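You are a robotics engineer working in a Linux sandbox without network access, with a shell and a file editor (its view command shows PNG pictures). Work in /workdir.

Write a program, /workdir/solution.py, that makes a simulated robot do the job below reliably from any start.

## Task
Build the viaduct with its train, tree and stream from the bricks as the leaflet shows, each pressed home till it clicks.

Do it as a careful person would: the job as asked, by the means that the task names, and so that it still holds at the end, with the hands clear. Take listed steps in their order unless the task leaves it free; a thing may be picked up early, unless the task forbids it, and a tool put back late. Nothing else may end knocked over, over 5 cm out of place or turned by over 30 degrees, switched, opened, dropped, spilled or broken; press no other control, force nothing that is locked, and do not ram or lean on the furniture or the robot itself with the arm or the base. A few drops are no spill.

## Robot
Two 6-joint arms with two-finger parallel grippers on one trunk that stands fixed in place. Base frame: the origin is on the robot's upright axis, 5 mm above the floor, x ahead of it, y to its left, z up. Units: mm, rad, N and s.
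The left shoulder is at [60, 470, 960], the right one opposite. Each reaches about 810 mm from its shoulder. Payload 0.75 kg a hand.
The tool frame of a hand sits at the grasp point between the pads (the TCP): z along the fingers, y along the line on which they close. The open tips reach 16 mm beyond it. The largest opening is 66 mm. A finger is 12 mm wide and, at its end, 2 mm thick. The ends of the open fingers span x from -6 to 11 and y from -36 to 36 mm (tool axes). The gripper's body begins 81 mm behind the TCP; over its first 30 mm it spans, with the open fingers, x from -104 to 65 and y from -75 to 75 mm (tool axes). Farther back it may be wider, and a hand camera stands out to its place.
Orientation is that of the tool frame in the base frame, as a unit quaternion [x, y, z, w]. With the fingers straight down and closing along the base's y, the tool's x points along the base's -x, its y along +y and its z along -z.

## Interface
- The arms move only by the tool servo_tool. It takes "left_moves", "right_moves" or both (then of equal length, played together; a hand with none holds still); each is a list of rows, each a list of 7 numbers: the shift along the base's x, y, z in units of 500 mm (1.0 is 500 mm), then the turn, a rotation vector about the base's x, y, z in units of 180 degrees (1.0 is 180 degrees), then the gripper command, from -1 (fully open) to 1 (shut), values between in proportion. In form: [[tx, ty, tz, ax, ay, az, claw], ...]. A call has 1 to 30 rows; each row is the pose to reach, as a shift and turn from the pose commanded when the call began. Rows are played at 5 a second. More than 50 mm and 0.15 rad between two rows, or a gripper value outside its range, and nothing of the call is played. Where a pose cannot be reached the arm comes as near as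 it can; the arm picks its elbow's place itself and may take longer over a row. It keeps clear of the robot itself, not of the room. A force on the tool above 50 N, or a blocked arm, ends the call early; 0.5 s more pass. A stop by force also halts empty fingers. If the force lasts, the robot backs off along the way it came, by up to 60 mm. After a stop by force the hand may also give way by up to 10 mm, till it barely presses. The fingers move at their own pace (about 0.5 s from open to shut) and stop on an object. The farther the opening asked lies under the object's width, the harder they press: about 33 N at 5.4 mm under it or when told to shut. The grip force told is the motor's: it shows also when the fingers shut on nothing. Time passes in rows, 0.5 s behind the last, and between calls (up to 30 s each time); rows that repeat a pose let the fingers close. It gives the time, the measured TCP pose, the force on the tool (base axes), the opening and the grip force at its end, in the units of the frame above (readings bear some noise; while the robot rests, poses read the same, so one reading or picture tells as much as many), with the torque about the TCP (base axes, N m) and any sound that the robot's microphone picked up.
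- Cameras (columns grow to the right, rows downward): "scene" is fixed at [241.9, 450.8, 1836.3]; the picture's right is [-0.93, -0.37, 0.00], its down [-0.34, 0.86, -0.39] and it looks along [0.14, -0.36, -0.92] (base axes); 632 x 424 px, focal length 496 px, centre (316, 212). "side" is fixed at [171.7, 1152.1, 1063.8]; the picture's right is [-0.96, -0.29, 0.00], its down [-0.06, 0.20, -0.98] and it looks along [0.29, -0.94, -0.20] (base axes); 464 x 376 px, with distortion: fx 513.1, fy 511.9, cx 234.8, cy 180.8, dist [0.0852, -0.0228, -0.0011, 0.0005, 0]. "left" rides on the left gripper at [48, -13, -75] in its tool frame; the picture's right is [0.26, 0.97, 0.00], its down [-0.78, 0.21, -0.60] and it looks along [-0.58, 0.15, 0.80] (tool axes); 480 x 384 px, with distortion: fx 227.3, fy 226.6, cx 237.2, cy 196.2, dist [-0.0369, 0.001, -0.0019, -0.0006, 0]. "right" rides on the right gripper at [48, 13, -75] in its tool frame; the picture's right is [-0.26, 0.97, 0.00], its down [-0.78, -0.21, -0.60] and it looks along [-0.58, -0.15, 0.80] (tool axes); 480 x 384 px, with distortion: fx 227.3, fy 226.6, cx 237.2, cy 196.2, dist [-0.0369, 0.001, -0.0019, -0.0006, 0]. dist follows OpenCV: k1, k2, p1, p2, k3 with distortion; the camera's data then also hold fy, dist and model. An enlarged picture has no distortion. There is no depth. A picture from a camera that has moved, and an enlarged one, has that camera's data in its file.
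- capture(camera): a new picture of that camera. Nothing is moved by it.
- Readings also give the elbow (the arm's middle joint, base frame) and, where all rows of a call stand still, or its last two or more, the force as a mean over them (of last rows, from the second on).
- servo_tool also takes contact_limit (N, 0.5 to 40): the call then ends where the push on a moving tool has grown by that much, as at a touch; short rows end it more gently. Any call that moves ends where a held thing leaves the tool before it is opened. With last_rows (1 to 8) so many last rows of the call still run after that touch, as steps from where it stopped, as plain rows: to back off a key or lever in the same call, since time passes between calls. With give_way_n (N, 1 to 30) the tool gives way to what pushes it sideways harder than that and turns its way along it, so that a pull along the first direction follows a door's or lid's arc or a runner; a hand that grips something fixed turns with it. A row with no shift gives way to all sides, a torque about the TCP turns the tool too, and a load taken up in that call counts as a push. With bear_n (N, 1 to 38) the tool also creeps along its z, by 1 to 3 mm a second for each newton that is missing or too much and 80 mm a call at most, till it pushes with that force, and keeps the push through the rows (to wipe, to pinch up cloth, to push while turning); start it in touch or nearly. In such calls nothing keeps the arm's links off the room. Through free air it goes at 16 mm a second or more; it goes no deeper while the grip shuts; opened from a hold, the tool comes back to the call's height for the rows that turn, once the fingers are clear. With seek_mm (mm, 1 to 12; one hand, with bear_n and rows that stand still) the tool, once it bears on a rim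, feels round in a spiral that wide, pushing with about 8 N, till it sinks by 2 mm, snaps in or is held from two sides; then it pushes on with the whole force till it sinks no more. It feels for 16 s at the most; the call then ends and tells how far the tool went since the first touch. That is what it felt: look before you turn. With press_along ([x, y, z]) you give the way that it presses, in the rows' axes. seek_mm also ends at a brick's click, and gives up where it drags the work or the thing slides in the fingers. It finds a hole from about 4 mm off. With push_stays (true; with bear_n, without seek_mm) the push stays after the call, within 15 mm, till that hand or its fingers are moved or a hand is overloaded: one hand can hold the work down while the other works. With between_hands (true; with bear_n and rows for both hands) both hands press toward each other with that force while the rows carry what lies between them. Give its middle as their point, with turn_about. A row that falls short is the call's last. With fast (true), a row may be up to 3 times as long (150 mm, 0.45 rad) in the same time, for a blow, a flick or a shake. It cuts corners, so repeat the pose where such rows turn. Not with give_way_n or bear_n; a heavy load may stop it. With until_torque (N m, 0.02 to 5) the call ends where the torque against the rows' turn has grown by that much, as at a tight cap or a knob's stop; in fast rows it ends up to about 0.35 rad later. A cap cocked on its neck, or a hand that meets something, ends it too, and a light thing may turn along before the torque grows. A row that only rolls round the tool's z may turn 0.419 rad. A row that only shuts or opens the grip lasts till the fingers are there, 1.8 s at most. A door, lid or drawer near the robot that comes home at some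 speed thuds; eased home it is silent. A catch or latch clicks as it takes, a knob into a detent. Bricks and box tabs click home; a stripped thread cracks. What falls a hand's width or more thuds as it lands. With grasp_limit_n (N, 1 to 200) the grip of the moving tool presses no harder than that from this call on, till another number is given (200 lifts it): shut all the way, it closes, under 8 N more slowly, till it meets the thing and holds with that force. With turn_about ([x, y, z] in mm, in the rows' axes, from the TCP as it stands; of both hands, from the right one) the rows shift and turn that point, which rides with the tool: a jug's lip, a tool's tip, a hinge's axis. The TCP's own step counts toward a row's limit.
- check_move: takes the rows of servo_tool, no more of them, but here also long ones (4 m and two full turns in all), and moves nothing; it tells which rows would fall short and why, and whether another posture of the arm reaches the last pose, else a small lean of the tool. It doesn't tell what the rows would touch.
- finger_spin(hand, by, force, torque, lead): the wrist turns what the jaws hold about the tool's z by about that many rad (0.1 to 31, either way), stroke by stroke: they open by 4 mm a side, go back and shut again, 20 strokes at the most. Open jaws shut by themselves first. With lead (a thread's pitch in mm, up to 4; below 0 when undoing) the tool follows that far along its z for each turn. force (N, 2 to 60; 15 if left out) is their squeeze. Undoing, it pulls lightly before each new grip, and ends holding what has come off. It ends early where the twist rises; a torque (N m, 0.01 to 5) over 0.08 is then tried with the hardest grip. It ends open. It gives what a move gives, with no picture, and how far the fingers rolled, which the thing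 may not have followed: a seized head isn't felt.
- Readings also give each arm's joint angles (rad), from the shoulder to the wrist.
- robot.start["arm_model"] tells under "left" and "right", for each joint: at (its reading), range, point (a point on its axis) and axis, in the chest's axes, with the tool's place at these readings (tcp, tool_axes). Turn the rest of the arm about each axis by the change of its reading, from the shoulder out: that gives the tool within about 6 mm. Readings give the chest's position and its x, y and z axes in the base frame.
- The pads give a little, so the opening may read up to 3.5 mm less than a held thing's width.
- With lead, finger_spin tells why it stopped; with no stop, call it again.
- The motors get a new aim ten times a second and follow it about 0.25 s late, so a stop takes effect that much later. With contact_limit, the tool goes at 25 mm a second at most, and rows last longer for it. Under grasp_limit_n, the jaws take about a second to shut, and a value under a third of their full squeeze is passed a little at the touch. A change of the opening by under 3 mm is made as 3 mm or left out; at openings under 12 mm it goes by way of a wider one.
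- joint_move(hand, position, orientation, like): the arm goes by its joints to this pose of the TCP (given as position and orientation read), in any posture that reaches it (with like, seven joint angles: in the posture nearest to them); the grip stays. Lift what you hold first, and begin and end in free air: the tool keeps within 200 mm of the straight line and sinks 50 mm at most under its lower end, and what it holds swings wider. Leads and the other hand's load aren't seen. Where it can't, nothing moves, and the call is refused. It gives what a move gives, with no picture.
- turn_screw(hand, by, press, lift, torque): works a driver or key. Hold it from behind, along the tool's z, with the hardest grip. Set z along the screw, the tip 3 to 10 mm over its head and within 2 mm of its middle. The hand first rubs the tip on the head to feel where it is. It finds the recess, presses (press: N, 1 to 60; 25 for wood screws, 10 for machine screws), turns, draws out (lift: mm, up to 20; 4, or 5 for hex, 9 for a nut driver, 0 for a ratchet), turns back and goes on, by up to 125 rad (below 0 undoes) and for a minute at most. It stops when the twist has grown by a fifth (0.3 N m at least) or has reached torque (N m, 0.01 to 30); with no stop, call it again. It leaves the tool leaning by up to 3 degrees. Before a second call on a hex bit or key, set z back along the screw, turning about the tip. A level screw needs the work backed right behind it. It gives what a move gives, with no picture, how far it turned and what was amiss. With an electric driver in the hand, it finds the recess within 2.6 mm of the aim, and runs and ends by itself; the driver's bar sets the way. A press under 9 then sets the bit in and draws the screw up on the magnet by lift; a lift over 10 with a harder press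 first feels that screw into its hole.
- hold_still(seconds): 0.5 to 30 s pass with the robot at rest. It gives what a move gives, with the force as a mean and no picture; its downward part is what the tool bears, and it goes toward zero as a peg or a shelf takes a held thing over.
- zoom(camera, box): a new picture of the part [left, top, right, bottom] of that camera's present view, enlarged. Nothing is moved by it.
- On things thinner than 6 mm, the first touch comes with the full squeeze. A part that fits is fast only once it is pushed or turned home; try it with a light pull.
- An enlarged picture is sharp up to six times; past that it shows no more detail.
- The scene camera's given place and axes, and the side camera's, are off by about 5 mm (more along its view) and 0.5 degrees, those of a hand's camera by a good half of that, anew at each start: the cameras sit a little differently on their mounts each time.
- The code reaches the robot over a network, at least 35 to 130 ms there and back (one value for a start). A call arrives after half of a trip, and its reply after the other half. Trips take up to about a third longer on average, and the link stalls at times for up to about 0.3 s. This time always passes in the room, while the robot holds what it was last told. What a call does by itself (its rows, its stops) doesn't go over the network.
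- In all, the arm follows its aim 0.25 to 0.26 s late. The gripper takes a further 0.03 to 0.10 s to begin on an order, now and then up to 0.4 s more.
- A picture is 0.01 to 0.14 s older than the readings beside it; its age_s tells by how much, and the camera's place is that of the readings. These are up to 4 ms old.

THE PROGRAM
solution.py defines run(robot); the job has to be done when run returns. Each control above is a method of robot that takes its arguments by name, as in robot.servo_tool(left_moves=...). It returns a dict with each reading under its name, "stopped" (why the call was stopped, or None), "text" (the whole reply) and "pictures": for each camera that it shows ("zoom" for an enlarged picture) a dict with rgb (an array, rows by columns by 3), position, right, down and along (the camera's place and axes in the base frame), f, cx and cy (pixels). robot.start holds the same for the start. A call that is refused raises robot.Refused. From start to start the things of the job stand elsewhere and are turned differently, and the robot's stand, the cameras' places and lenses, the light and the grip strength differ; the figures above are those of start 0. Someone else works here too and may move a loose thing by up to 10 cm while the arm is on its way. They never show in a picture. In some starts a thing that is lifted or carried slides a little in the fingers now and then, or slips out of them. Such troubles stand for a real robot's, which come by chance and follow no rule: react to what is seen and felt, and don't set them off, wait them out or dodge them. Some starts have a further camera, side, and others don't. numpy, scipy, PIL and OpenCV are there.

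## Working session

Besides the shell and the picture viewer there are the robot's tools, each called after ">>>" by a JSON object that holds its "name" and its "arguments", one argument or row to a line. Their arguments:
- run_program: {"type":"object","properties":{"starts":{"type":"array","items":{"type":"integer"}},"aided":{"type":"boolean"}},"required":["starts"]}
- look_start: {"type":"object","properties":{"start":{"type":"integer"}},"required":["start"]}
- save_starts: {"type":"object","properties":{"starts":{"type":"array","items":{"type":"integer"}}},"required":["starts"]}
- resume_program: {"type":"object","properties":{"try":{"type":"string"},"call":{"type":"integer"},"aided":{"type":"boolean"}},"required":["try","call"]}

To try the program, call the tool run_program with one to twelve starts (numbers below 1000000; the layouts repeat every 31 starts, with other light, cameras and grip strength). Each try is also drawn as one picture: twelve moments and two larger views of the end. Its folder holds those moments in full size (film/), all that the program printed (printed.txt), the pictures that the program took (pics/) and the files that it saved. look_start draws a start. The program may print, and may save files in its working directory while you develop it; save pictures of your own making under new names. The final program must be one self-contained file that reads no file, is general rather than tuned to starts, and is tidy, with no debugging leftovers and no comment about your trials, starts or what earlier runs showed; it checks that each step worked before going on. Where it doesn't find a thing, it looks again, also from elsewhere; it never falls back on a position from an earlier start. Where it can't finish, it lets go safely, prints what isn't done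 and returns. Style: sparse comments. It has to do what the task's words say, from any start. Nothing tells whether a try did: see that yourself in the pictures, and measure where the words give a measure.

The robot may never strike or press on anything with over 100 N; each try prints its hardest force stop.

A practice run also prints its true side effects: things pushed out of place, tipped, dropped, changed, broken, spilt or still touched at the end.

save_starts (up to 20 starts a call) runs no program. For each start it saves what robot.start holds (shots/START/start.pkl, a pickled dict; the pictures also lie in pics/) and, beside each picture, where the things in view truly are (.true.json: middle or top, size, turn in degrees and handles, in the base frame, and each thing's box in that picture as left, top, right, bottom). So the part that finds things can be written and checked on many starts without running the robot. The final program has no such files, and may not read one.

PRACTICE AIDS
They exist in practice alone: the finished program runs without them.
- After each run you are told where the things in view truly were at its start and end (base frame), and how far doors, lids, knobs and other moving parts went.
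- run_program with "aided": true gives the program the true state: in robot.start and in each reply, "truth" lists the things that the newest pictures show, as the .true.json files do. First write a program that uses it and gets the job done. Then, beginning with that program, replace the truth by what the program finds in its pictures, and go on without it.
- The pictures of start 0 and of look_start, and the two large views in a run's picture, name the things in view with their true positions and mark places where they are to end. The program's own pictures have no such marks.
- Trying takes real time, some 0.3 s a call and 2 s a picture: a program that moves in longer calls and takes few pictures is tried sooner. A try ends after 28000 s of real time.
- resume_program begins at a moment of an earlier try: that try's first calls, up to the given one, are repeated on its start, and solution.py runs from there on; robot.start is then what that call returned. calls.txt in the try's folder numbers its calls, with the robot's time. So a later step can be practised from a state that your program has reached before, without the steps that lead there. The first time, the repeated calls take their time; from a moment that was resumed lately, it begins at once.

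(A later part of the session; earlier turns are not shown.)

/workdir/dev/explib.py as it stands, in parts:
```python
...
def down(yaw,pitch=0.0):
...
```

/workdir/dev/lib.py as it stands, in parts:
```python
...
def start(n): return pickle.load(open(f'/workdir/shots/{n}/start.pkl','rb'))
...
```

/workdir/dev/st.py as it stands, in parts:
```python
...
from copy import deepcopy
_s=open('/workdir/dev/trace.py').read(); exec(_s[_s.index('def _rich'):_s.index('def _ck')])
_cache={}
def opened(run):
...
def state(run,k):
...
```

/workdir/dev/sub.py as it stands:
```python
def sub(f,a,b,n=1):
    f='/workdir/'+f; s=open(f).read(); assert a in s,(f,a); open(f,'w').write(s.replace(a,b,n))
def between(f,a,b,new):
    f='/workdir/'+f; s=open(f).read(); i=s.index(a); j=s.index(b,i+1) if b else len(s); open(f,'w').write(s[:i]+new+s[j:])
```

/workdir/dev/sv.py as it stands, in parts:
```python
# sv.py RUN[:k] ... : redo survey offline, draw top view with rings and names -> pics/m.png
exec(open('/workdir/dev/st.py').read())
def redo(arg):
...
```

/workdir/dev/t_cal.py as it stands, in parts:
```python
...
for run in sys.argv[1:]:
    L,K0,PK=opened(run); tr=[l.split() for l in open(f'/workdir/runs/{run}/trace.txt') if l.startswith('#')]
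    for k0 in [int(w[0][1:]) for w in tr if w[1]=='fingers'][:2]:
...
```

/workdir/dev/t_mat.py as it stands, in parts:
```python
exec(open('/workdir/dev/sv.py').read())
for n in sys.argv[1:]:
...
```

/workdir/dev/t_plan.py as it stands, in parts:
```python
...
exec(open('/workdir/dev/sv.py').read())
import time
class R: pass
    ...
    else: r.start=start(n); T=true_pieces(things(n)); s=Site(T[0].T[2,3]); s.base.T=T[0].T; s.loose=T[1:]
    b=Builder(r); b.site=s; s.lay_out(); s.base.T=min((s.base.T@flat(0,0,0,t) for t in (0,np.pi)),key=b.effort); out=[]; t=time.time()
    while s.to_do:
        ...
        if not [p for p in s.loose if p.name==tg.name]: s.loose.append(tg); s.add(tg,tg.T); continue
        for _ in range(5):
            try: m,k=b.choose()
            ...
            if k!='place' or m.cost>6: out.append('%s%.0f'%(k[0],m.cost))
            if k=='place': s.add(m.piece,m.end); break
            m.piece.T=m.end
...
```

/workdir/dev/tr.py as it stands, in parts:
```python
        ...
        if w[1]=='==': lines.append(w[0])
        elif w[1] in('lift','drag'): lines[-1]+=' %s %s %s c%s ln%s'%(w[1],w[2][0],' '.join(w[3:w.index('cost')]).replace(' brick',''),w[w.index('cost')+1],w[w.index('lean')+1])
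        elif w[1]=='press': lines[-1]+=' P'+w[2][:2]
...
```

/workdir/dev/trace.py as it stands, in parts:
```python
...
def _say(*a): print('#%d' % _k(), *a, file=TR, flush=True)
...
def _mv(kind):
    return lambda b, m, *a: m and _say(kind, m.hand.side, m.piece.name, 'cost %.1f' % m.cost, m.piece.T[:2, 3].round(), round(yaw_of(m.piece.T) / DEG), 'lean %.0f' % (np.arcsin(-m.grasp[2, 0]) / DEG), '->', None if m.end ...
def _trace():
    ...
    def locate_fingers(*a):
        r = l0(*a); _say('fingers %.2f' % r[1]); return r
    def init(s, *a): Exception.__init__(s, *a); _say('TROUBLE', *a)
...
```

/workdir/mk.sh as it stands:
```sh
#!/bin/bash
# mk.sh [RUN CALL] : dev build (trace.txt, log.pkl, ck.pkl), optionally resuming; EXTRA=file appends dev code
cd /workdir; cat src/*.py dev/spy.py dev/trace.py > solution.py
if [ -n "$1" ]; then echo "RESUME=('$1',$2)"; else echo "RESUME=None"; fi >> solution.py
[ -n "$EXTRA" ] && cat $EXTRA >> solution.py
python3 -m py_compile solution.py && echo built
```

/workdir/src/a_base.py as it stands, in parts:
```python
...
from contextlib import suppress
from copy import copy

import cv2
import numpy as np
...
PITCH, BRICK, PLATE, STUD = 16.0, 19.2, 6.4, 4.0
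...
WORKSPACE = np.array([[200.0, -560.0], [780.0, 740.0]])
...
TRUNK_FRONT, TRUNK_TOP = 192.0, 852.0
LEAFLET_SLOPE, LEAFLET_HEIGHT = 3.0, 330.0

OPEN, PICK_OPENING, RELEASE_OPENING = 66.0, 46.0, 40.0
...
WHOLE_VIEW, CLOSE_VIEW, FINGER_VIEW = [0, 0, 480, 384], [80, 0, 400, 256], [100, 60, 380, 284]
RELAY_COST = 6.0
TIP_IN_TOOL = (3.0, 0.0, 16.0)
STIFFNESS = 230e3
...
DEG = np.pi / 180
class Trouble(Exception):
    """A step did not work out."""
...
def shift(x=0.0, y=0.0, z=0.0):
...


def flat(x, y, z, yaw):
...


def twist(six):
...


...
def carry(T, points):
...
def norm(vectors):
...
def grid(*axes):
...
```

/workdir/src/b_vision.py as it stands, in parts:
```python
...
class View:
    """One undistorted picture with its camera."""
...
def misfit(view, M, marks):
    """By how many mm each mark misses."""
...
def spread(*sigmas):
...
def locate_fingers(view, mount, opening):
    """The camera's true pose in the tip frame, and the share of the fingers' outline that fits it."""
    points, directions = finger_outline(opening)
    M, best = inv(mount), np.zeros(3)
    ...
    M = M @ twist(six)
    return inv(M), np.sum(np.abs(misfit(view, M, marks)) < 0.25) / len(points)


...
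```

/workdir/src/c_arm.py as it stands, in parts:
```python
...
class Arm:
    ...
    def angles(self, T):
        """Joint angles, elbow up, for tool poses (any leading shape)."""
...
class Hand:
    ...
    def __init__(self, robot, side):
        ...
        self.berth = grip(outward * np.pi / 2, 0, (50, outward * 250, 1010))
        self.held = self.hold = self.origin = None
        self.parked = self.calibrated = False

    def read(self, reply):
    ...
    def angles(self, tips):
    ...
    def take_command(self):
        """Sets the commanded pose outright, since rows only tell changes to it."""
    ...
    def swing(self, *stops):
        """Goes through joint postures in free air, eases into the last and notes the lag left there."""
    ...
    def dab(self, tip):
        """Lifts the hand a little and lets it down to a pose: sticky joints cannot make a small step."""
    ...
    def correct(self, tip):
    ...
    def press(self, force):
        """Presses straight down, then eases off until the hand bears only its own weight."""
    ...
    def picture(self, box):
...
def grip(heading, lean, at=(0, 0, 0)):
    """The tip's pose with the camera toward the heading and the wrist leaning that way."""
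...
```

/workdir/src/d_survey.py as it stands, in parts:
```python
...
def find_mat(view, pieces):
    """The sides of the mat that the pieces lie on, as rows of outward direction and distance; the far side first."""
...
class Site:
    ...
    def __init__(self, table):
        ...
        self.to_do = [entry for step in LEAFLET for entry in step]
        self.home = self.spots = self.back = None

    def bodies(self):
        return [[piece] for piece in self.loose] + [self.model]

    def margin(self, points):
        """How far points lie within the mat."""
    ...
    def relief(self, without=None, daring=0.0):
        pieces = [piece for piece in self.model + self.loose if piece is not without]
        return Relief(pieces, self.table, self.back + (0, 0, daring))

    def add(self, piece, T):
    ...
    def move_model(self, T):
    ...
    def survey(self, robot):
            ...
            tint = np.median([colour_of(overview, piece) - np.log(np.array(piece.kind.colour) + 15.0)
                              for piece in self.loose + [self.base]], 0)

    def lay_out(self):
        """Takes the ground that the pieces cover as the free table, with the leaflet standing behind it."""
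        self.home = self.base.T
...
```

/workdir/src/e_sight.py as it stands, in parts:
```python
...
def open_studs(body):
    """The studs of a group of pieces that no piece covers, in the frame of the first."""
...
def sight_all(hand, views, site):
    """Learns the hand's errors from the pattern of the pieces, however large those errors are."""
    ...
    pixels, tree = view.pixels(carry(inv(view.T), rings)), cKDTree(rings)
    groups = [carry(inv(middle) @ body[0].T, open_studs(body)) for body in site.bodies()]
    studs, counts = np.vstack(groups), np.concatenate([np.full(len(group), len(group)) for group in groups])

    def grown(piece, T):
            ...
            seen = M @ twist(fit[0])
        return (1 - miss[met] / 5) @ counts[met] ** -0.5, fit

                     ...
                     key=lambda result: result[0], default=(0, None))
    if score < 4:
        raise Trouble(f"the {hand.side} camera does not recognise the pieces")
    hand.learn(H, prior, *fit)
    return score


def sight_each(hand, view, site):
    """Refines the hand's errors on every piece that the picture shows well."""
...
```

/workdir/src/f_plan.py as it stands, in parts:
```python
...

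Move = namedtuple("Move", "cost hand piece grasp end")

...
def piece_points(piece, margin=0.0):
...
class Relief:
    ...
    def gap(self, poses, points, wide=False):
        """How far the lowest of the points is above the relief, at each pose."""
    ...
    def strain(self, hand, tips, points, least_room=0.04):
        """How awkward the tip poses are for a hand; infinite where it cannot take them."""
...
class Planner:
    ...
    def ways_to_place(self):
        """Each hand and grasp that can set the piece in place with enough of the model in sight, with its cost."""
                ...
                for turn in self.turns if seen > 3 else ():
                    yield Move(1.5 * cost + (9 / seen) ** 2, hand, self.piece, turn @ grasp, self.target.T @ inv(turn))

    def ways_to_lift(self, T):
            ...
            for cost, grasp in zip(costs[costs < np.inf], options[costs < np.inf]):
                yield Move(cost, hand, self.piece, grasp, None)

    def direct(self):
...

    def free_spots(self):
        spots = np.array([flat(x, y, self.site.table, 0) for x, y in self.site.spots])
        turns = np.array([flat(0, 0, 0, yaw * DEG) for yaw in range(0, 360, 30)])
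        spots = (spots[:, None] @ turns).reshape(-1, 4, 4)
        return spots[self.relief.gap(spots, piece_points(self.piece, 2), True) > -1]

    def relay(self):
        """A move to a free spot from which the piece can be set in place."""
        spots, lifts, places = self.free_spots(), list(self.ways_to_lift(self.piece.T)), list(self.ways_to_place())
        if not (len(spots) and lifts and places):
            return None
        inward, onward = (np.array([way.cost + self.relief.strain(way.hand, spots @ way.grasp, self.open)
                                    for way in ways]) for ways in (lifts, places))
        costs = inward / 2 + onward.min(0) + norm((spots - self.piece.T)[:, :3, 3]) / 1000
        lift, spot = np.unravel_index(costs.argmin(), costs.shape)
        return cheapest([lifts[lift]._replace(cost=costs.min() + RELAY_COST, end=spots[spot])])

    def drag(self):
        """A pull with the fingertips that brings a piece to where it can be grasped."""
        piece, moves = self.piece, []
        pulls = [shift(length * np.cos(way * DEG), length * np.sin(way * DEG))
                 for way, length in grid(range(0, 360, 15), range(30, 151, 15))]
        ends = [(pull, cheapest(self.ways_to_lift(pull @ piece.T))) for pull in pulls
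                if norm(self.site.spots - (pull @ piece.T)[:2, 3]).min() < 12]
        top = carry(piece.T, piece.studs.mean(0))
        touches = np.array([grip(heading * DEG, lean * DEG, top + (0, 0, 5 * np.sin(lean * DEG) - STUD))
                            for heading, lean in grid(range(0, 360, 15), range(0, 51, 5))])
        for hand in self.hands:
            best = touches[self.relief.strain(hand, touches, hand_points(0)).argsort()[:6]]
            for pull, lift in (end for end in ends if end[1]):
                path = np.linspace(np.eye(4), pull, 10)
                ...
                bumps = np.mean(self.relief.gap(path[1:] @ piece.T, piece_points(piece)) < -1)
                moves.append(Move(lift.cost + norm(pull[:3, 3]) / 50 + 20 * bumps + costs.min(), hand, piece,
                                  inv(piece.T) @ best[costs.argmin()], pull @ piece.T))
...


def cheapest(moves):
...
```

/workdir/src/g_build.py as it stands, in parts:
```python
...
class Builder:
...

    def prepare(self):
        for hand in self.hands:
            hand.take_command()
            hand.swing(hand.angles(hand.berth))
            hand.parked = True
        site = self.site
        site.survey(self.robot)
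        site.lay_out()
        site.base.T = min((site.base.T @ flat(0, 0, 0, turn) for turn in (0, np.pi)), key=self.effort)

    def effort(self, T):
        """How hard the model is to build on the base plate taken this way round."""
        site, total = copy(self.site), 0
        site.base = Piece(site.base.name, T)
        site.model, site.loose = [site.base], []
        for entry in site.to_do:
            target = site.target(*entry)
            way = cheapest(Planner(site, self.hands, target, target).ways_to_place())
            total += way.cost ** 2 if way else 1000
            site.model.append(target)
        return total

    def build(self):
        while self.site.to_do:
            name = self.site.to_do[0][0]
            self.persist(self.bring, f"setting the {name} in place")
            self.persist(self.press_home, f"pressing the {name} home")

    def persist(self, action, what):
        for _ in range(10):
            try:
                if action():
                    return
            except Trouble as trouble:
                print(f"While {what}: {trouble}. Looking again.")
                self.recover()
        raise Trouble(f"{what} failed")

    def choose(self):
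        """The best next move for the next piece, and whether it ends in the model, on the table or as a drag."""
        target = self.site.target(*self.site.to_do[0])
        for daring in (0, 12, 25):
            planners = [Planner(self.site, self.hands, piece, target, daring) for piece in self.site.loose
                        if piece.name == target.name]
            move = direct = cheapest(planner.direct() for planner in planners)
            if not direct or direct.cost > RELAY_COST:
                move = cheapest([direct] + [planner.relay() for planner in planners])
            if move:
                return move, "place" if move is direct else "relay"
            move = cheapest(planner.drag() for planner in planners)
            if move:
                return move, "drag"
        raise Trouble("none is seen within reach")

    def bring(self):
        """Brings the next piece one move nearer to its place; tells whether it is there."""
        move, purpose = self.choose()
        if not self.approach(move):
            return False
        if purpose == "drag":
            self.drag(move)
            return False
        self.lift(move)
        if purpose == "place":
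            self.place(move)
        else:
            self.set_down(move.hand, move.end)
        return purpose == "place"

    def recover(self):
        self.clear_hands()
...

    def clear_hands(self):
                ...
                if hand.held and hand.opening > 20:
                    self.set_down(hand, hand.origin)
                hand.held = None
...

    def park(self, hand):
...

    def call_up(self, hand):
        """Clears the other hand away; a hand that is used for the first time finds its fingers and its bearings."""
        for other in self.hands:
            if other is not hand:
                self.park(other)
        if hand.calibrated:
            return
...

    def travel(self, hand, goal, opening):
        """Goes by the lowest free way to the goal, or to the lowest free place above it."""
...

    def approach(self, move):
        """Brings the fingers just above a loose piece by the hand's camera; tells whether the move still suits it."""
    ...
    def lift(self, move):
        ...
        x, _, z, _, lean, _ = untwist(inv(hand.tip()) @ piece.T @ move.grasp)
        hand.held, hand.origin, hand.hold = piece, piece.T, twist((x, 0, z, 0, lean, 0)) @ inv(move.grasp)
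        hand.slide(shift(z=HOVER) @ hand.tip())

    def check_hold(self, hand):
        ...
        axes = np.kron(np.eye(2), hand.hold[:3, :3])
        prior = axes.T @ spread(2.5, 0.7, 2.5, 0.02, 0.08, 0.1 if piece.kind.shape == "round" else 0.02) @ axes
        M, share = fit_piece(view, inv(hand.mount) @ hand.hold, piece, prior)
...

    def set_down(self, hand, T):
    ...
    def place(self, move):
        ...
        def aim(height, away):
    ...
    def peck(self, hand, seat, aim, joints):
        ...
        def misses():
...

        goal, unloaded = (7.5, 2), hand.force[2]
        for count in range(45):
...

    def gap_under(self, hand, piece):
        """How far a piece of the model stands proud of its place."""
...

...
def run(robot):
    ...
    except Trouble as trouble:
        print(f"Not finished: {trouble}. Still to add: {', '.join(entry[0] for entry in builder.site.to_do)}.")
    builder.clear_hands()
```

```bash
cd /workdir && cat > /tmp/e.py <<'E'
import sys; sys.path.insert(0,'/workdir/dev')
from sub import *
between('src/e_sight.py','''    return score


def sight_each(''',None,'\n\n')
sub('src/e_sight.py','if score < 4:','if score < 9:')
sub('src/e_sight.py','''    groups = [carry(inv(middle) @ body[0].T, open_studs(body)) for body in site.bodies()]
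''','''    groups = [carry(inv(middle) @ piece.T, piece.studs) for piece in site.model + site.loose]
''')
sub('src/d_survey.py','''    def bodies(self):
        return [[piece] for piece in self.loose] + [self.model]

''','')
between('src/d_survey.py','    def lay_out(',None,'''    def lay_out(self, overview):
        """Notes where the base plate belongs and where pieces may be laid down."""
        self.home, self.mat = self.base.T, find_mat(overview, self.model + self.loose)
        spots = grid(*[np.arange(low, high, 14) for low, high in zip(*WORKSPACE)])
        self.spots = spots[self.margin(spots) > 22]


''')
sub('src/d_survey.py','''                              for piece in self.loose + [self.base]], 0)
''','''                              for piece in self.loose + [self.base]], 0)
        if self.home is None:
            self.lay_out(overview)
''')
sub('src/d_survey.py','self.home = self.spots = self.back = None','self.home = self.spots = self.mat = None')
sub('src/d_survey.py','self.back + (0, 0, daring))','self.mat[0] + (0, 0, LEAFLET_GAP + daring))')
sub('src/a_base.py','LEAFLET_SLOPE, LEAFLET_HEIGHT = 3.0, 330.0','LEAFLET_GAP, LEAFLET_SLOPE, LEAFLET_HEIGHT = 20.0, 3.0, 330.0')
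E
python3 /tmp/e.py; cat > /tmp/a.py <<'E'
exec(open('/workdir/dev/sv.py').read())
for n in '017_start0 018_start3 018_start4 020_start32 020_start33 020_start43 020_start48 020_start57 020_start61'.split():
    s=redo(n)[0]; c=np.vstack([carry(p.T, piece_points(p)) for p in s.loose]); print(n,'old back - mat edge %.0f'%((c[:,:2]@s.mat[0,:2]).max()+25-s.mat[0,2]))
# wrong-hypothesis scores
import re
src=open('/workdir/src/e_sight.py').read().replace("        return (1 - miss[met] / 5) @ counts[met] ** -0.5, fit","        S.append((1 - miss[met] / 5) @ counts[met] ** -0.5); return S[-1], fit"); exec(src)
for run in '018_start3 018_start4 020_start32 020_start33 020_start43 020_start48 020_start57 020_start61'.split():
    L,K0,PK=opened(run); tr=[l.split() for l in open(f'/workdir/runs/{run}/trace.txt') if l.startswith('#')]
    for k0 in [int(w[0][1:]) for w in tr if w[1]=='fingers'][:2]:
        b,h,v=state(run,k0+1); h.robot.k-=2; vs=[h.picture(0) for _ in range(3 if L[k0+2][0]=='zoom' else 2)]; S=[]; sight_all(h,vs,b.site); print(run,np.sort(S)[::-1][:10].round())
E
python3 /tmp/a.py
```

```text
017_start0 old back - mat edge 30
018_start3 old back - mat edge 41
018_start4 old back - mat edge 21
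020_start32 old back - mat edge 35
020_start33 old back - mat edge 29
020_start43 old back - mat edge 22
020_start48 old back - mat edge 23
020_start57 old back - mat edge 27
020_start61 old back - mat edge 21
018_start3 [20. 20. 20. 20. 20.  3.  3.  3.  3.  3.]
018_start3 [19. 19. 19. 19.  5.  3.  3.  2.  2.  2.]
018_start4 [22. 22. 22. 22. 22.  3.  2.  2.  2.  2.]
018_start4 [18. 18. 18. 18. 18.  4.  2.  2.  1.  1.]
020_start32 [23. 23. 23. 23. 23.  9.  4.  4.  3.  3.]
020_start32 [18. 18. 18. 18. 18. 13.  3.  2.  2.  2.]
020_start33 [17. 17. 17. 17. 17.  2.  2.  1.  1.  1.]
020_start33 [17. 17. 17. 17. 17. 15.  2.  2.  1.  1.]
020_start43 [23. 23. 23. 23. 23.  7.  7.  4.  4.  3.]
020_start43 [21. 21. 21. 21. 13.  4.  4.  3.  3.  3.]
020_start48 [20. 20. 20. 20. 20.  3.  3.  1.  1.]
020_start48 [16. 16. 16. 16. 16. 16.  3.  3.  2.  2.]
020_start57 [17. 17. 17. 16. 15.  3.  3.  2.  2.  2.]
020_start57 [15. 15. 15. 15. 15.  4.  3.  3.  2.  1.]
020_start61 [20. 20. 20. 20. 20.  3.  2.  2.  2.  2.]
```

```bash
cd /workdir && cat > /tmp/e.py <<'E'
import sys; sys.path.insert(0,'/workdir/dev')
from sub import *
f='src/f_plan.py'
sub(f,'"cost hand piece grasp end")','"cost purpose hand piece grasp end")')
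sub(f,'(9 / seen) ** 2, hand, self.piece, turn @ grasp, self.target.T @ inv(turn))','''(9 / seen) ** 2, "place", hand, self.piece, turn @ grasp,
                               self.target.T @ inv(turn))''')
sub(f,'yield Move(cost, hand, self.piece, grasp, None)','yield Move(cost, "relay", hand, self.piece, grasp, None)')
between(f,'    def free_spots(','    def drag(','''    def free_spots(self):
        spots = np.array([flat(x, y, self.site.table, 0) for x, y in self.site.spots])
        turns = np.array([flat(0, 0, 0, yaw * DEG) for yaw in range(0, 360, 30)])
        spots = (spots[:, None] @ turns).reshape(-1, 4, 4)
        corners = piece_points(self.piece) @ spots[:, :2, :3].transpose(0, 2, 1) + spots[:, None, :2, 3]
        spots = spots[self.site.margin(corners).min(1) > 0]
        return spots[self.relief.gap(spots, piece_points(self.piece), True) > -1]

    def to_free_spot(self, onward):
        """The best move to a free spot, given the cost of going on from there."""
        spots, lifts = self.free_spots(), list(self.ways_to_lift(self.piece.T))
        if not (len(spots) and lifts):
            return None
        costs = self.costs_at(spots, lifts) / 2 + onward(spots) + norm((spots - self.piece.T)[:, :3, 3]) / 1000
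        lift, spot = np.unravel_index(costs.argmin(), costs.shape)
        return cheapest([lifts[lift]._replace(cost=costs.min() + RELAY_COST, end=spots[spot])])

    def costs_at(self, spots, ways):
        return np.array([way.cost + self.relief.strain(way.hand, spots @ way.grasp, self.open) for way in ways])

    def relay(self):
        """A move to a spot from which the piece can be set in place."""
        return self.to_free_spot(lambda spots: self.costs_at(spots, self.ways_to_place()).min(0, initial=np.inf))

    def shelve(self):
        """A move away from the mat's edge and from where the hands pass pieces to each other."""
        return self.to_free_spot(lambda spots: np.where(np.abs(spots[:, 1, 3]) < SHARED + 15, np.inf,
                                                        100 / self.site.margin(spots[:, :2, 3])))

''')
sub(f,'''        piece, moves = self.piece, []
''','''        piece, moves = self.piece, []
        if cheapest(self.ways_to_lift(piece.T)):
            return None
''')
sub(f,'''20 * bumps + costs.min(), hand, piece,''','''20 * bumps + costs.min(), "drag", hand, piece,''')
sub('src/a_base.py','RELAY_COST = 6.0','RELAY_COST = 6.0\nBRINK, SHARED = 7.0, 100.0')

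f='src/g_build.py'
between(f,'    def prepare(','    def effort(','''    def prepare(self):
        site = self.site
        for hand in self.hands:
            hand.take_command()
            hand.swing(hand.angles(hand.berth))
            hand.parked = True
        site.survey(self.robot)
        for hand in reversed(self.hands):
            self.find_bearings(hand)
        site.base.T = min((site.base.T @ flat(0, 0, 0, turn) for turn in (0, np.pi)), key=self.effort)

    def find_bearings(self, hand):
        """Lets a hand's camera find the fingers, and its own place over the pieces."""
        self.call_up(hand)
        site, shoulder = self.site, hand.arm.shoulder[:2]
        x, y = outward = np.mean(sorted((piece.T[:2, 3] - shoulder for piece in site.loose), key=norm)[:4], 0)
        at = shoulder + outward * min(norm(outward) - 40, 540) / norm(outward)
        for turn, height in ((0, 170), (0.7, 140), (-0.7, 140), (0, 110)):
            self.travel(hand, grip(np.arctan2(-y, -x) + turn, 0, (*at, site.table + height)), OPEN)
            views = [hand.picture(box) for box in (FINGER_VIEW, WHOLE_VIEW, CLOSE_VIEW)]
            with suppress(Trouble):
                hand.mount = locate_fingers(views[0], hand.mount, hand.opening)
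                return sight_all(hand, views, site)
        raise Trouble(f"the {hand.side} camera does not find its bearings")

''')
between(f,'    def persist(','    def recover(','''    def persist(self, action, what):
        for _ in range(16):
            try:
                if action():
                    return
            except Trouble as trouble:
                print(f"While {what}: {trouble}. Looking again.")
                self.recover()
        raise Trouble(f"{what} failed")

    def options(self):
        """Moves toward setting the next piece in place, in order of preference; None where there is no such move."""
        site = self.site
        target = site.target(*site.to_do[0])
        plan = partial(Planner, site, self.hands, target=target)
        yield cheapest(plan(piece).shelve() for piece in site.loose if site.margin(piece.T[:2, 3]) < BRINK)
        wanted = [piece for piece in site.loose if piece.name == target.name]
        for daring in (0, 12, 25):
            planners = [plan(piece, daring=daring) for piece in wanted]
            move = cheapest(planner.direct() for planner in planners)
            if not move or move.cost > RELAY_COST:
                move = cheapest([move] + [planner.relay() for planner in planners])
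            yield move
            yield cheapest(planner.drag() for planner in planners)
        for piece in sorted(site.loose, key=lambda piece: np.abs(piece.T[:2, 3]).sum()):
            if wanted and abs(piece.T[1, 3]) < SHARED:
                yield plan(piece).shelve()

    def bring(self):
        """Brings the next piece one move nearer to its place; tells whether it is there."""
        move = next(filter(None, self.options()), None)
        if not move:
            raise Trouble("none is seen within reach")
        if not self.approach(move):
            return False
        if move.purpose == "drag":
            self.drag(move)
            return False
        self.lift(move)
        if move.purpose == "place":
            self.place(move)
        else:
            self.set_down(move.hand, move.end)
        return move.purpose == "place"

''')
between(f,'    def call_up(','    def travel(','''    def call_up(self, hand):
        for other in self.hands:
            if other is not hand:
                self.park(other)

''')
sub(f,'''        hand.held, hand.origin, hand.hold = piece, piece.T, twist((x, 0, z, 0, lean, 0)) @ inv(move.grasp)
''','''        hand.held, hand.hold = piece, twist((x, 0, z, 0, lean, 0)) @ inv(move.grasp)
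        hand.refuge = piece.T if move.purpose == "place" else move.end
''')
sub(f,'self.set_down(hand, hand.origin)','self.set_down(hand, hand.refuge)')
sub('src/c_arm.py','self.held = self.hold = self.origin = None','self.held = self.hold = self.refuge = None')
sub('src/c_arm.py','self.parked = self.calibrated = False','self.parked = False')
sub('src/a_base.py','from copy import copy\n','from copy import copy\nfrom functools import partial\n')
between(f,'        goal, unloaded = (7.5, 2)','    def gap_under(','''        def pressed_in():
            for force in (min(12 + 1.7 * len(joints), 24), 30):
                hand.press(force)
                proud = 0 if hand.clicks > 0 else misses()[1]
                if not 2.4 < proud < STUD - 0.4:
                    break
            return proud < 3

        goal, unloaded = (7.5, 2), hand.force[2]
        for count in range(45):
            hand.dab(aim(*goal))
            hold, load = hand.hold, max(hand.force[2] - unloaded - 1, 0)
            wide, highest, height = misses()
            if height > 15 or load > (12 if height > 8 else 25):
                raise Trouble("something is in the way")
            resting = height < STUD + 0.7 or height < STUD + 2 and load > 3
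            if resting:
                # The pads let a loaded piece roll; it springs back when it is lifted.
                hand.hold = hold
            if highest < STUD - 0.25 or resting and wide < 0.45 + 0.02 * count:
                if pressed_in():
                    return
            else:
                hand.correct(aim(goal[0] + resting * load / 2, goal[1]))
                if wide < 3 or count > 1:
                    goal = 2.1, 0.2
        raise Trouble("it does not find its studs")

''')
sub(f,'spread(2.5, 0.7, 2.5, 0.02, 0.08,','spread(2.5, 0.7, 2.5, 0.03, 0.08,')
f='src/b_vision.py'
sub(f,'''"""The camera's true pose in the tip frame, and the share of the fingers' outline that fits it."""''','''"""The camera's true pose in the tip frame, from the outline of the fingers."""''')
sub(f,'''    return inv(M), np.sum(np.abs(misfit(view, M, marks)) < 0.25) / len(points)
''','''    if np.sum(np.abs(misfit(view, M, marks)) < 0.25) < 0.6 * len(points):
        raise Trouble("the fingers do not stand out")
    return inv(M)
''')
sub('dev/trace.py',"_say('fingers %.2f' % r[1]); return r","_say('fingers', r[:3, 3].round(1)); return r")
sub('dev/trace.py',"_say(kind, m.hand.side,","_say(kind, m.hand.side + ':' + m.purpose,")
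sub('dev/t_plan.py','s.lay_out(); ','''s.home is None and s.lay_out(View(r.start['pictures']['scene'])); ''')
between('dev/t_plan.py','        for _ in range(5):',"            if k!=",'''        for _ in range(8):
            m=next(filter(None,b.options()),None)
            if not m: out.append('NONE:'+tg.name); p=[p for p in s.loose if p.name==tg.name][0]; s.add(p,tg.T); break
            k=m.purpose if m.piece.name==tg.name else 'Shelve'
''')
sub('dev/t_plan.py',"if k=='place': s.add(m.piece,m.end); break","if k=='place': s.add(m.piece,m.end); s.move_model(shift(*DRIFT)@s.base.T); break")
sub('dev/t_plan.py',"import time","import time,os; DRIFT=np.array([1,-1.2])*float(os.environ.get('D',0))")
E
python3 /tmp/e.py; grep -h fingers runs/01[5-9]*/trace.txt runs/020*/trace.txt | awk '{print $3}' | sort | head -5 | tr '\n' ' '; nproc; export OMP_NUM_THREADS=1 OPENBLAS_NUM_THREADS=1; (D=1.5 timeout 550 python3 dev/t_plan.py 020_start48 020_start33 020_start61 020_start57 020_start32 020_start43 > /tmp/p1.txt 2>&1 &  D=1 timeout 550 python3 dev/t_plan.py > /tmp/p2.txt 2>&1; wait); cat /tmp/p1.txt /tmp/p2.txt
```

```text
0.97 0.97 0.97 0.97 0.97 2
020_start48 p6 r9 r14 d12 p10 r8 r9 d10 r9 t6 | 020_start33 S7 d7 r10 r8 d4 p10 p7 t5 | 020_start61 S7 d5 d2 p7 p8 t4 | 020_start57 r9 d8 p8 p9 p10 r8 r8 d7 r13 p8 t4 | 020_start32 S8 r7 p8 r9 p8 r8 d4 r8 r7 r9 p7 r14 t7 | 020_start43 r10 r14 p9 r8 r12 d2 r9 p6 p6 p8 t6 | 0 r8 r8 p7 d4 r10 r8 d3 t5 | 1 r7 p8 r9 p9 r9 d4 r8 r7 t7 | 2 S7 d7 r10 r8 d5 r7 r11 t5 | 3 S7 r8 r7 r8 r7 t5 | 4 r7 r8 p10 d2 r8 r8 r12 t7 | 5 r8 p8 r8 r8 t4 | 6 S7 r7 d3 r7 r7 t5 | 7 S7 S8 p7 p10 p8 p6 p7 t5 | 8 S7 p7 p9 r14 p7 r14 p7 r14 p7 t5 | 9 r9 d6 r8 d5 r7 p10 t8 | 10 r8 S8 r7 r7 r9 r7 r7 t7 | 11 p7 d4 p7 r9 t5 | 12 S7 r10 d7 p10 r8 r14 t4 | 13 r11 p13 p7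 p9 p8 t2 | 14 p8 r7 r13 r9 r8 t5 | 15 S8 S9 r7 r7 d5 r8 r7 t5 | 16 p7 r11 r10 t4 | 17 p6 r9 d5 d13 r8 r7 t5 | 18 p7 p10 t5 | 19 p8 p8 t1 | 20 t1 | 21 p6 p7 t3 | 22 p6 r8 r8 d1 r9 r8 t7 | 23 p7 p6 p7 r8 t7 | 24 p8 r13 p13 t1 | 25 r8 d6 t2 | 26 r9 d8 p11 d7 r8 r8 d5 r8 t6 | 27 p8 d2 p7 r8 t5 | 28 S7 S9 p9 t1 | 29 r7 p6 p10 p7 t4 | 30 S7 d4 d2 p7 t5 | 
```

```bash
cd /workdir && cat > /tmp/e.py <<'E'
import sys; sys.path.insert(0,'/workdir/dev')
from sub import *
sub('src/g_build.py','''in builder.site.to_do)}.")
    builder.clear_hands()
''','''in builder.site.to_do)}.")
    for _ in range(3):
        with suppress(Trouble):
            builder.clear_hands()
''')
sub('src/g_build.py','''        for _ in range(16):
            try:
                if action():
                    return
            except Trouble as trouble:
                print(f"While {what}: {trouble}. Looking again.")
                self.recover()
''','''        troubled = False
        for _ in range(16):
            try:
                if troubled:
                    self.recover()
                if action():
                    return
                troubled = False
            except Trouble as trouble:
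                print(f"While {what}: {trouble}. Looking again.")
                troubled = True
''')
sub('dev/tr.py',"(w[1],w[2][0],","('lift' if w[1]=='lift' else 'drag',w[2][0],")
E
python3 /tmp/e.py; cat dev/x_limit.py; EXTRA=dev/x_limit.py ./mk.sh; timeout 500 python3 dev/mock.py 2 | tail -5
```

```text
_rec=Builder.recover; NREC=[0]
def _r(b,*a):
    NREC[0]+=1
    if NREC[0]>5: raise RuntimeError('too many troubles')
    _rec(b,*a)
Builder.recover=_r
built
EXC ng=np.random.default_rng(N)
                                                                                   ~~~~~~~~~^^
TypeError: Site.lay_out() missing 1 required positional argument: 'overview'

2 sim time 7
```

```bash
cd /workdir && cat dev/mock.py
```

```text
# runs solution.py on a kinematic stand-in without vision: python3 dev/mock.py START...
import sys,os,json,pickle
exec(open('/workdir/dev/lib.py').read()); exec(compile(open('/workdir/solution.py').read(),'/workdir/solution.py','exec'))
os.makedirs('/tmp/mock',exist_ok=True); os.chdir('/tmp/mock')
class Mock:
    class Refused(Exception): pass
    def __init__(s,n):
        s.start=start(n); s.H={k:Hand(s,k) for k in ('left','right')}; s.T={k:h.arm.tool(h.q) for k,h in s.H.items()}; s.w={k:66 for k in s.T}; s.t=s.n=0
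    def reply(s):
        r={'stopped':None,'time_s':s.t,'pictures':{},'heard':'click' if 'press' in [f.name for f in traceback.extract_stack()] else None}
        for k,T in s.T.items():
            q=s.H[k].arm.angles(T); r.update({k+'_joint angles':np.insert(q,2,0),k+'_position':s.H[k].arm.tool(q)[:3,3],k+'_gripper_width':s.w[k],k+'_contact_force':[0,0,0]})
        return r
    def servo_tool(s,**kw):
        k='left' if 'left_moves' in kw else 'right'; rows=np.array(kw[k+'_moves']); assert len(rows)<=30; T0=P=s.T[k]; s.n=len(rows)
        for row in rows:
            T=pose(rot(row[3:6]*np.pi)@T0[:3,:3],T0[:3,3]+500*row[:3]); d=untwist(inv(P)@T); P=T
            assert norm(d[:3])<50 and norm(d[3:])<.15 and abs(row[6])<=1,d
            if s.H[k].arm.room(s.H[k].arm.angles(T))<=0: print('limit',k,s.H[k].arm.angles(T))
        s.T[k]=T; s.w[k]=max(31,(1-row[6])*33); s.t+=len(rows)*.2+.7; return s.reply()
    def joint_move(s,hand,position,orientation,like): s.T[hand]=pose(Rotation.from_quat(orientation).as_matrix(),position); return s.reply()
    def hold_still(s,seconds): return s.reply()
    def zoom(s,camera,box): return {'pictures':{'zoom':s.start['pictures'][camera]}}
def survey(s,robot,*a):
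    if s.base.T is None:
        T=true_pieces(things(N)); s.table=T[0].T[2,3]; s.base.T=T[0].T; s.loose=T[1:]; s.lay_out(); rng=np.random.default_rng(N)
        for name in list(KINDS)[-4:]:
            p=Piece(name,np.eye(4)); f=Planner(s,[],p,p).free_spots(); p.T=f[rng.integers(len(f))]; s.loose.append(p)
Site.survey=survey
sight=lambda hand,view,body,*a,**k: inv(hand.camera())@body[0].T
fit_piece=lambda view,M,*a,**k:(M,1.)
sight_all=lambda *a:None
locate_fingers=lambda v,m,o:(m,1.)
for N in map(int,sys.argv[1:]):
    m=Mock(N); run(m); print(N,'sim time',round(m.t)); _trace=lambda:None
```

```bash
cd /workdir && sed -i "s/s.lay_out();/s.lay_out(View(robot.start['pictures']['scene']));/; s/lambda v,m,o:(m,1.)/lambda v,m,o:m/" dev/mock.py; timeout 500 python3 dev/mock.py 2 | tail -5; grep -c lift /tmp/mock/trace.txt; grep TROUBLE /tmp/mock/trace.txt | head
```

```text
limit left [ 0.74  1.06  0.49  0.25  1.85 -2.36]
limit left [ 0.74  1.02  0.47  0.25  1.91 -2.35]
2 sim time 580
24
```

>>> {"name": "run_program", "arguments": {
  "starts": [33,61,57,48],
  "aided": true
}}

```text
start 33: the program ran to its end; ended at 619 s after 550 calls; force stops 0; side effects: none; picture: runs/021_start33/film.png
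truly, at the start (base frame, mm): green base plate middle [403.0, 223.0, 751.0], turned 87.0 degrees; beige two-by-two brick middle [515.0, 430.0, 757.0], turned 22.0 degrees; beige two-by-two brick middle [597.0, -97.0, 757.0], turned -46.0 degrees; beige two-by-two brick middle [403.0, -9.0, 757.0], turned 75.0 degrees; grey two-by-two brick middle [610.0, 130.0, 757.0], turned 160.0 degrees; grey two-by-two brick middle [322.0, 266.0, 757.0], turned 13.0 degrees; grey two-by-two brick middle [570.0, 215.0, 757.0], turned 108.0 degrees; beige two-by-six arch brick middle [514.0, -78.0, 757.0], turned -179.0 degrees; beige two-by-six arch brick middle [343.0, 33.0, 757.0], turned -94.0 degrees; dark grey two-by-four building plate middle [627.0, 478.0, 751.0], turned 111.0 degrees; dark grey two-by-four building plate middle [437.0, 503.0, 751.0], turned -97.0 degrees; dark grey two-by-four building plate middle [588.0, 370.0, 751.0], turned 157.0 degrees; black two-by-four brick middle [552.0, 5.0, 757.0], turned -94.0 degrees; yellow two-by-three brick middle [367.0, 546.0, 757.0], turned -36.0 degrees; red two-by-two brick middle [608.0, 13.0, 757.0], turned 141.0 degrees; red two-by-two sloped brick middle [368.0, 490.0, 757.0], turned 2.0 degrees
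truly, at the end (base frame, mm): green base plate middle [403.0, 219.0, 751.0], turned 87.0 degrees; beige two-by-two brick middle [381.0, 124.0, 763.0], turned -93.0 degrees; beige two-by-two brick middle [392.0, 316.0, 763.0], turned -93.0 degrees; beige two-by-two brick middle [387.0, 220.0, 763.0], turned 177.0 degrees; grey two-by-two brick middle [392.0, 316.0, 783.0], turned 87.0 degrees; grey two-by-two brick middle [381.0, 124.0, 783.0], turned -93.0 degrees; grey two-by-two brick middle [387.0, 220.0, 783.0], turned 177.0 degrees; beige two-by-six arch brick middle [390.0, 268.0, 802.0], turned -93.0 degrees; beige two-by-six arch brick middle [384.0, 172.0, 802.0], turned -93.0 degrees; dark grey two-by-four building plate middle [391.0, 284.0, 815.0], turned 87.0 degrees; dark grey two-by-four building plate middle [383.0, 156.0, 815.0], turned -93.0 degrees; dark grey two-by-four building plate middle [387.0, 220.0, 815.0], turned 87.0 degrees; black two-by-four brick middle [388.0, 236.0, 828.0], turned -93.0 degrees; yellow two-by-three brick middle [384.0, 164.0, 828.0], turned -93.0 degrees; red two-by-two brick middle [387.0, 220.0, 847.0], turned -93.0 degrees; red two-by-two sloped brick middle [389.0, 252.0, 847.0], turned 87.0 degrees

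start 61: the program ran to its end; ended at 648 s after 538 calls; force stops 1, the hardest at 62 N; side effects: none; picture: runs/021_start61/film.png
truly, at the start (base frame, mm): green base plate middle [365.0, 285.0, 745.0], turned 106.0 degrees; beige two-by-two brick middle [388.0, 502.0, 752.0], turned 107.0 degrees; beige two-by-two brick middle [603.0, 212.0, 752.0], turned 114.0 degrees; beige two-by-two brick middle [471.0, 36.0, 752.0], turned -101.0 degrees; grey two-by-two brick middle [518.0, 315.0, 752.0], turned -93.0 degrees; grey two-by-two brick middle [292.0, 231.0, 752.0], turned -164.0 degrees; grey two-by-two brick middle [587.0, 328.0, 752.0], turned 159.0 degrees; beige two-by-six arch brick middle [622.0, 105.0, 752.0], turned 94.0 degrees; beige two-by-six arch brick middle [391.0, -22.0, 752.0], turned 24.0 degrees; dark grey two-by-four building plate middle [308.0, 552.0, 745.0], turned 129.0 degrees; dark grey two-by-four building plate middle [272.0, 453.0, 745.0], turned -58.0 degrees; dark grey two-by-four building plate middle [478.0, 534.0, 745.0], turned -48.0 degrees; black two-by-four brick middle [532.0, 78.0, 752.0], turned -83.0 degrees; yellow two-by-three brick middle [249.0, 553.0, 752.0], turned -72.0 degrees; red two-by-two brick middle [538.0, -4.0, 752.0], turned -109.0 degrees; red two-by-two sloped brick middle [391.0, 616.0, 752.0], turned -25.0 degrees
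truly, at the end (base frame, mm): green base plate middle [349.0, 298.0, 745.0], turned 107.0 degrees; beige two-by-two brick middle [361.0, 202.0, 758.0], turned 107.0 degrees; beige two-by-two brick middle [306.0, 386.0, 758.0], turned -73.0 degrees; beige two-by-two brick middle [333.0, 294.0, 758.0], turned 17.0 degrees; grey two-by-two brick middle [333.0, 294.0, 777.0], turned 107.0 degrees; grey two-by-two brick middle [361.0, 202.0, 777.0], turned 107.0 degrees; grey two-by-two brick middle [306.0, 386.0, 777.0], turned 107.0 degrees; beige two-by-six arch brick middle [320.0, 340.0, 797.0], turned -73.0 degrees; beige two-by-six arch brick middle [347.0, 248.0, 797.0], turned 106.0 degrees; dark grey two-by-four building plate middle [333.0, 294.0, 809.0], turned 106.0 degrees; dark grey two-by-four building plate middle [315.0, 355.0, 809.0], turned 107.0 degrees; dark grey two-by-four building plate middle [351.0, 232.0, 810.0], turned -74.0 degrees; black two-by-four brick middle [329.0, 309.0, 822.0], turned -74.0 degrees; yellow two-by-three brick middle [349.0, 240.0, 822.0], turned 106.0 degrees; red two-by-two brick middle [333.0, 294.0, 841.0], turned 16.0 degrees; red two-by-two sloped brick middle [324.0, 324.0, 842.0], turned 106.0 degrees
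While setting the grey brick in place: no studs where the grey brick should be. Looking again.
While setting the yellow brick in place: stopped in row 4 (left hand): the force on the tool passed its limit at 62 N (the readings are from after the stop); the commanded pose is now the measured one. Looking again.

start 57: the program ran to its end; ended at 911 s after 765 calls; force stops 0; side effects: none; picture: runs/021_start57/film.png
truly, at the start (base frame, mm): green base plate middle [390.0, 129.0, 756.0], turned 96.0 degrees; beige two-by-two brick middle [524.0, 304.0, 763.0], turned -102.0 degrees; beige two-by-two brick middle [646.0, -66.0, 763.0], turned 90.0 degrees; beige two-by-two brick middle [638.0, -175.0, 763.0], turned -150.0 degrees; grey two-by-two brick middle [599.0, 301.0, 763.0], turned -80.0 degrees; grey two-by-two brick middle [598.0, 1.0, 763.0], turned -115.0 degrees; grey two-by-two brick middle [619.0, 83.0, 763.0], turned -162.0 degrees; beige two-by-six arch brick middle [427.0, -124.0, 763.0], turned -84.0 degrees; beige two-by-six arch brick middle [349.0, -86.0, 763.0], turned -118.0 degrees; dark grey two-by-four building plate middle [407.0, 434.0, 756.0], turned 137.0 degrees; dark grey two-by-four building plate middle [497.0, 414.0, 756.0], turned -86.0 degrees; dark grey two-by-four building plate middle [583.0, 374.0, 756.0], turned -13.0 degrees; black two-by-four brick middle [502.0, -66.0, 763.0], turned 61.0 degrees; yellow two-by-three brick middle [313.0, 392.0, 763.0], turned 177.0 degrees; red two-by-two brick middle [487.0, 26.0, 763.0], turned -133.0 degrees; red two-by-two sloped brick middle [551.0, 457.0, 763.0], turned 145.0 degrees
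truly, at the end (base frame, mm): green base plate middle [369.0, 139.0, 756.0], turned 94.0 degrees; beige two-by-two brick middle [379.0, 236.0, 769.0], turned -176.0 degrees; beige two-by-two brick middle [391.0, 44.0, 769.0], turned -176.0 degrees; beige two-by-two brick middle [385.0, 140.0, 769.0], turned -176.0 degrees; grey two-by-two brick middle [379.0, 235.0, 788.0], turned -176.0 degrees; grey two-by-two brick middle [391.0, 44.0, 788.0], turned -86.0 degrees; grey two-by-two brick middle [385.0, 140.0, 788.0], turned 4.0 degrees; beige two-by-six arch brick middle [388.0, 92.0, 807.0], turned -86.0 degrees; beige two-by-six arch brick middle [382.0, 188.0, 808.0], turned -86.0 degrees; dark grey two-by-four building plate middle [385.0, 140.0, 820.0], turned 94.0 degrees; dark grey two-by-four building plate middle [381.0, 204.0, 820.0], turned -86.0 degrees; dark grey two-by-four building plate middle [389.0, 76.0, 820.0], turned -86.0 degrees; black two-by-four brick middle [386.0, 124.0, 833.0], turned 94.0 degrees; yellow two-by-three brick middle [381.0, 196.0, 833.0], turned 94.0 degrees; red two-by-two brick middle [384.0, 140.0, 852.0], turned -176.0 degrees; red two-by-two sloped brick middle [386.0, 108.0, 852.0], turned -86.0 degrees
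While setting the deck plate in place: the model has moved. Looking again.
While setting the lime round brick in place: the base plate is not where it was. Looking again.

start 48: the program ran to its end; ended at 644 s after 534 calls; force stops 0; side effects: viaduct is still touched; viaduct is still touched; picture: runs/021_start48/film.png
truly, at the start (base frame, mm): green base plate middle [412.0, 153.0, 753.0], turned 94.0 degrees; beige two-by-two brick middle [534.0, 435.0, 759.0], turned -15.0 degrees; beige two-by-two brick middle [440.0, -8.0, 759.0], turned -98.0 degrees; beige two-by-two brick middle [370.0, -133.0, 759.0], turned 11.0 degrees; grey two-by-two brick middle [648.0, 117.0, 759.0], turned -77.0 degrees; grey two-by-two brick middle [514.0, -154.0, 759.0], turned -167.0 degrees; grey two-by-two brick middle [643.0, 194.0, 759.0], turned -18.0 degrees; beige two-by-six arch brick middle [625.0, -1.0, 759.0], turned -73.0 degrees; beige two-by-six arch brick middle [374.0, -42.0, 759.0], turned -88.0 degrees; dark grey two-by-four building plate middle [476.0, 440.0, 753.0], turned 95.0 degrees; dark grey two-by-four building plate middle [413.0, 435.0, 753.0], turned -90.0 degrees; dark grey two-by-four building plate middle [586.0, 368.0, 753.0], turned 18.0 degrees; black two-by-four brick middle [516.0, -83.0, 759.0], turned -134.0 degrees; yellow two-by-three brick middle [354.0, 318.0, 759.0], turned -101.0 degrees; red two-by-two brick middle [430.0, -82.0, 759.0], turned -53.0 degrees; red two-by-two sloped brick middle [409.0, 349.0, 759.0], turned 144.0 degrees
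truly, at the end (base frame, mm): green base plate middle [55.0, 252.0, 938.0], turned -26.0 degrees; beige two-by-two brick middle [88.0, 214.0, 1022.0], turned -26.0 degrees; beige two-by-two brick middle [42.0, 237.0, 941.0], turned 81.0 degrees; beige two-by-two brick middle [-5.0, 259.0, 860.0], turned -99.0 degrees; grey two-by-two brick middle [-21.0, 260.0, 870.0], turned -99.0 degrees; grey two-by-two brick middle [25.0, 237.0, 951.0], turned -99.0 degrees; grey two-by-two brick middle [72.0, 214.0, 1032.0], turned 154.0 degrees; beige two-by-six arch brick middle [-15.0, 249.0, 920.0], turned 154.0 degrees; beige two-by-six arch brick middle [32.0, 226.0, 1001.0], turned 153.0 degrees; dark grey two-by-four building plate middle [29.0, 223.0, 1021.0], turned 153.0 degrees; dark grey two-by-four building plate middle [-2.0, 238.0, 967.0], turned -27.0 degrees; dark grey two-by-four building plate middle [-33.0, 254.0, 913.0], turned 154.0 degrees; black two-by-four brick middle [-21.0, 243.0, 960.0], turned -27.0 degrees; yellow two-by-three brick middle [14.0, 225.0, 1021.0], turned 153.0 degrees; red two-by-two brick middle [-30.0, 240.0, 983.0], turned 153.0 degrees; red two-by-two sloped brick middle [-46.0, 248.0, 956.0], turned 153.0 degrees
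While pressing the blue plate home: the base plate is not where it was. Looking again.
While pressing the blue plate home: the base plate is not in sight. Looking again.
While pressing the blue plate home: the base plate is not in sight. Looking again.
While pressing the blue plate home: the base plate is not in sight. Looking again.
While pressing the blue plate home: the base plate is not in sight. Looking again.
While pressing the blue plate home: the base plate is not in sight. Looking again.
EXC ~~~~~~~~~~^^
  File "solution.py", line 1586, in _r
    if NREC[0]>5: raise RuntimeError('too many troubles')
                  ^^^^^^^^^^^^^^^^^^^^^^^^^^^^^^^^^^^^^^^
RuntimeError: too many troubles
```

```bash
cd /workdir; python3 dev/tr.py 021_start33 021_start61 021_start57 021_start48
```

```text
--- 021_start33
 survey 19/19 | R 5 7pf
#85 drag r beige c6.7 ln30 | R 9 9 13 8 4 R 7 4 5 4pf 4pf
#356 drag l black c4.3 ln25 | 4pf 8 7pf 4 13 10 4 END real=1302
--- 021_start61
 survey 19/19 | R 5pf 4pf
#91 lift l beige c2.1 ln-12 o4 P18 o1 P30 o1 g2.54 !click P18 g-0.20 | 4 4
#153 #156 T:no studs where the grey brick should be survey 14/14 | 8 4
#218 drag l arch c5.2 ln25 | 8 5 6
#290 drag l deck plate c2.1 ln20 | 5pf
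#322 drag l yellow c1.6 ln10 !stopped in row 4 (left hand): the force on the tool passed its limit at 62 N (the readings are from  #326 T:stopped in row 4 (left hand): the force on the too survey 8/8 |
#346 drag l yellow c1.6 ln10 | 4 5pf
#396 lift l red c7.3 ln28 o4 P18 o2 P18 o1 P30 o2 !click P18 g-0.31 | 5 4 10 7 4 END real=1313
--- 021_start57
 survey 19/19 |
#27 S(0 1 -0 1 7 -2) lift l beige c0.7 ln-0 o6 !click P18 g1.46 | R 13
#96 drag r beige c8.4 ln40 | 12 9 R 8
#199 drag l grey c7.7 ln40 | 4 4 R 14
#289 lift l deck plate c0.6 ln-0 o5 P24 o1 P30 o1 g3.41 !click P18 g1.16 |
#317 lift l deck plate c0.7 ln-0 o1 #325 T:the model has moved survey 10/10 |
#346 lift l deck plate c0.7 ln-0 o6 P24 o1 P30 o1 g3.90 P18 g3.10 P24 g1.44 !click P24 g1.69 |
#389 lift l deck plate c3.5 ln20 o4 P24 o1 g0.30 P18 g0.18 P24 g-0.06 !click P24 g-0.01 |
#425 lift l yellow c0.5 ln-0 o8 P22 o4 P22 o2 P22 o3 P22 o9 P22 o1 g1.09 !click P18 g-0.44 | R 10 R 4 7p R 5 12 11
#690 lift l lime round c3.2 ln-12 o8 #714 T:the base plate is not where it was survey 1/1 | 8 END real=1963
--- 021_start48
 survey 19/19 | 10 5 4 4 R
#126 lift l grey c2.1 ln-12 o4 !click P18 !pop g1.57 !click P18 g1.02 |
#151 drag l grey c5.2 ln30 | 4 6
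#196 drag r arch c12.6 ln45 | 7 4 4 5 5pf R 4 6pf 7 R 4
#418 lift l blue plate c5.0 ln20 o12 !click P22 !pop #466 T:the base plate is not where it was #482 T:the base plate is not in sight #495 T:the base plate is not in sight #508 T:the base plate is not in sight #521 T:the base plate is not in sight #534 T:the base plate is not in sight RuntimeError: too many troubles END real=1336 |
```

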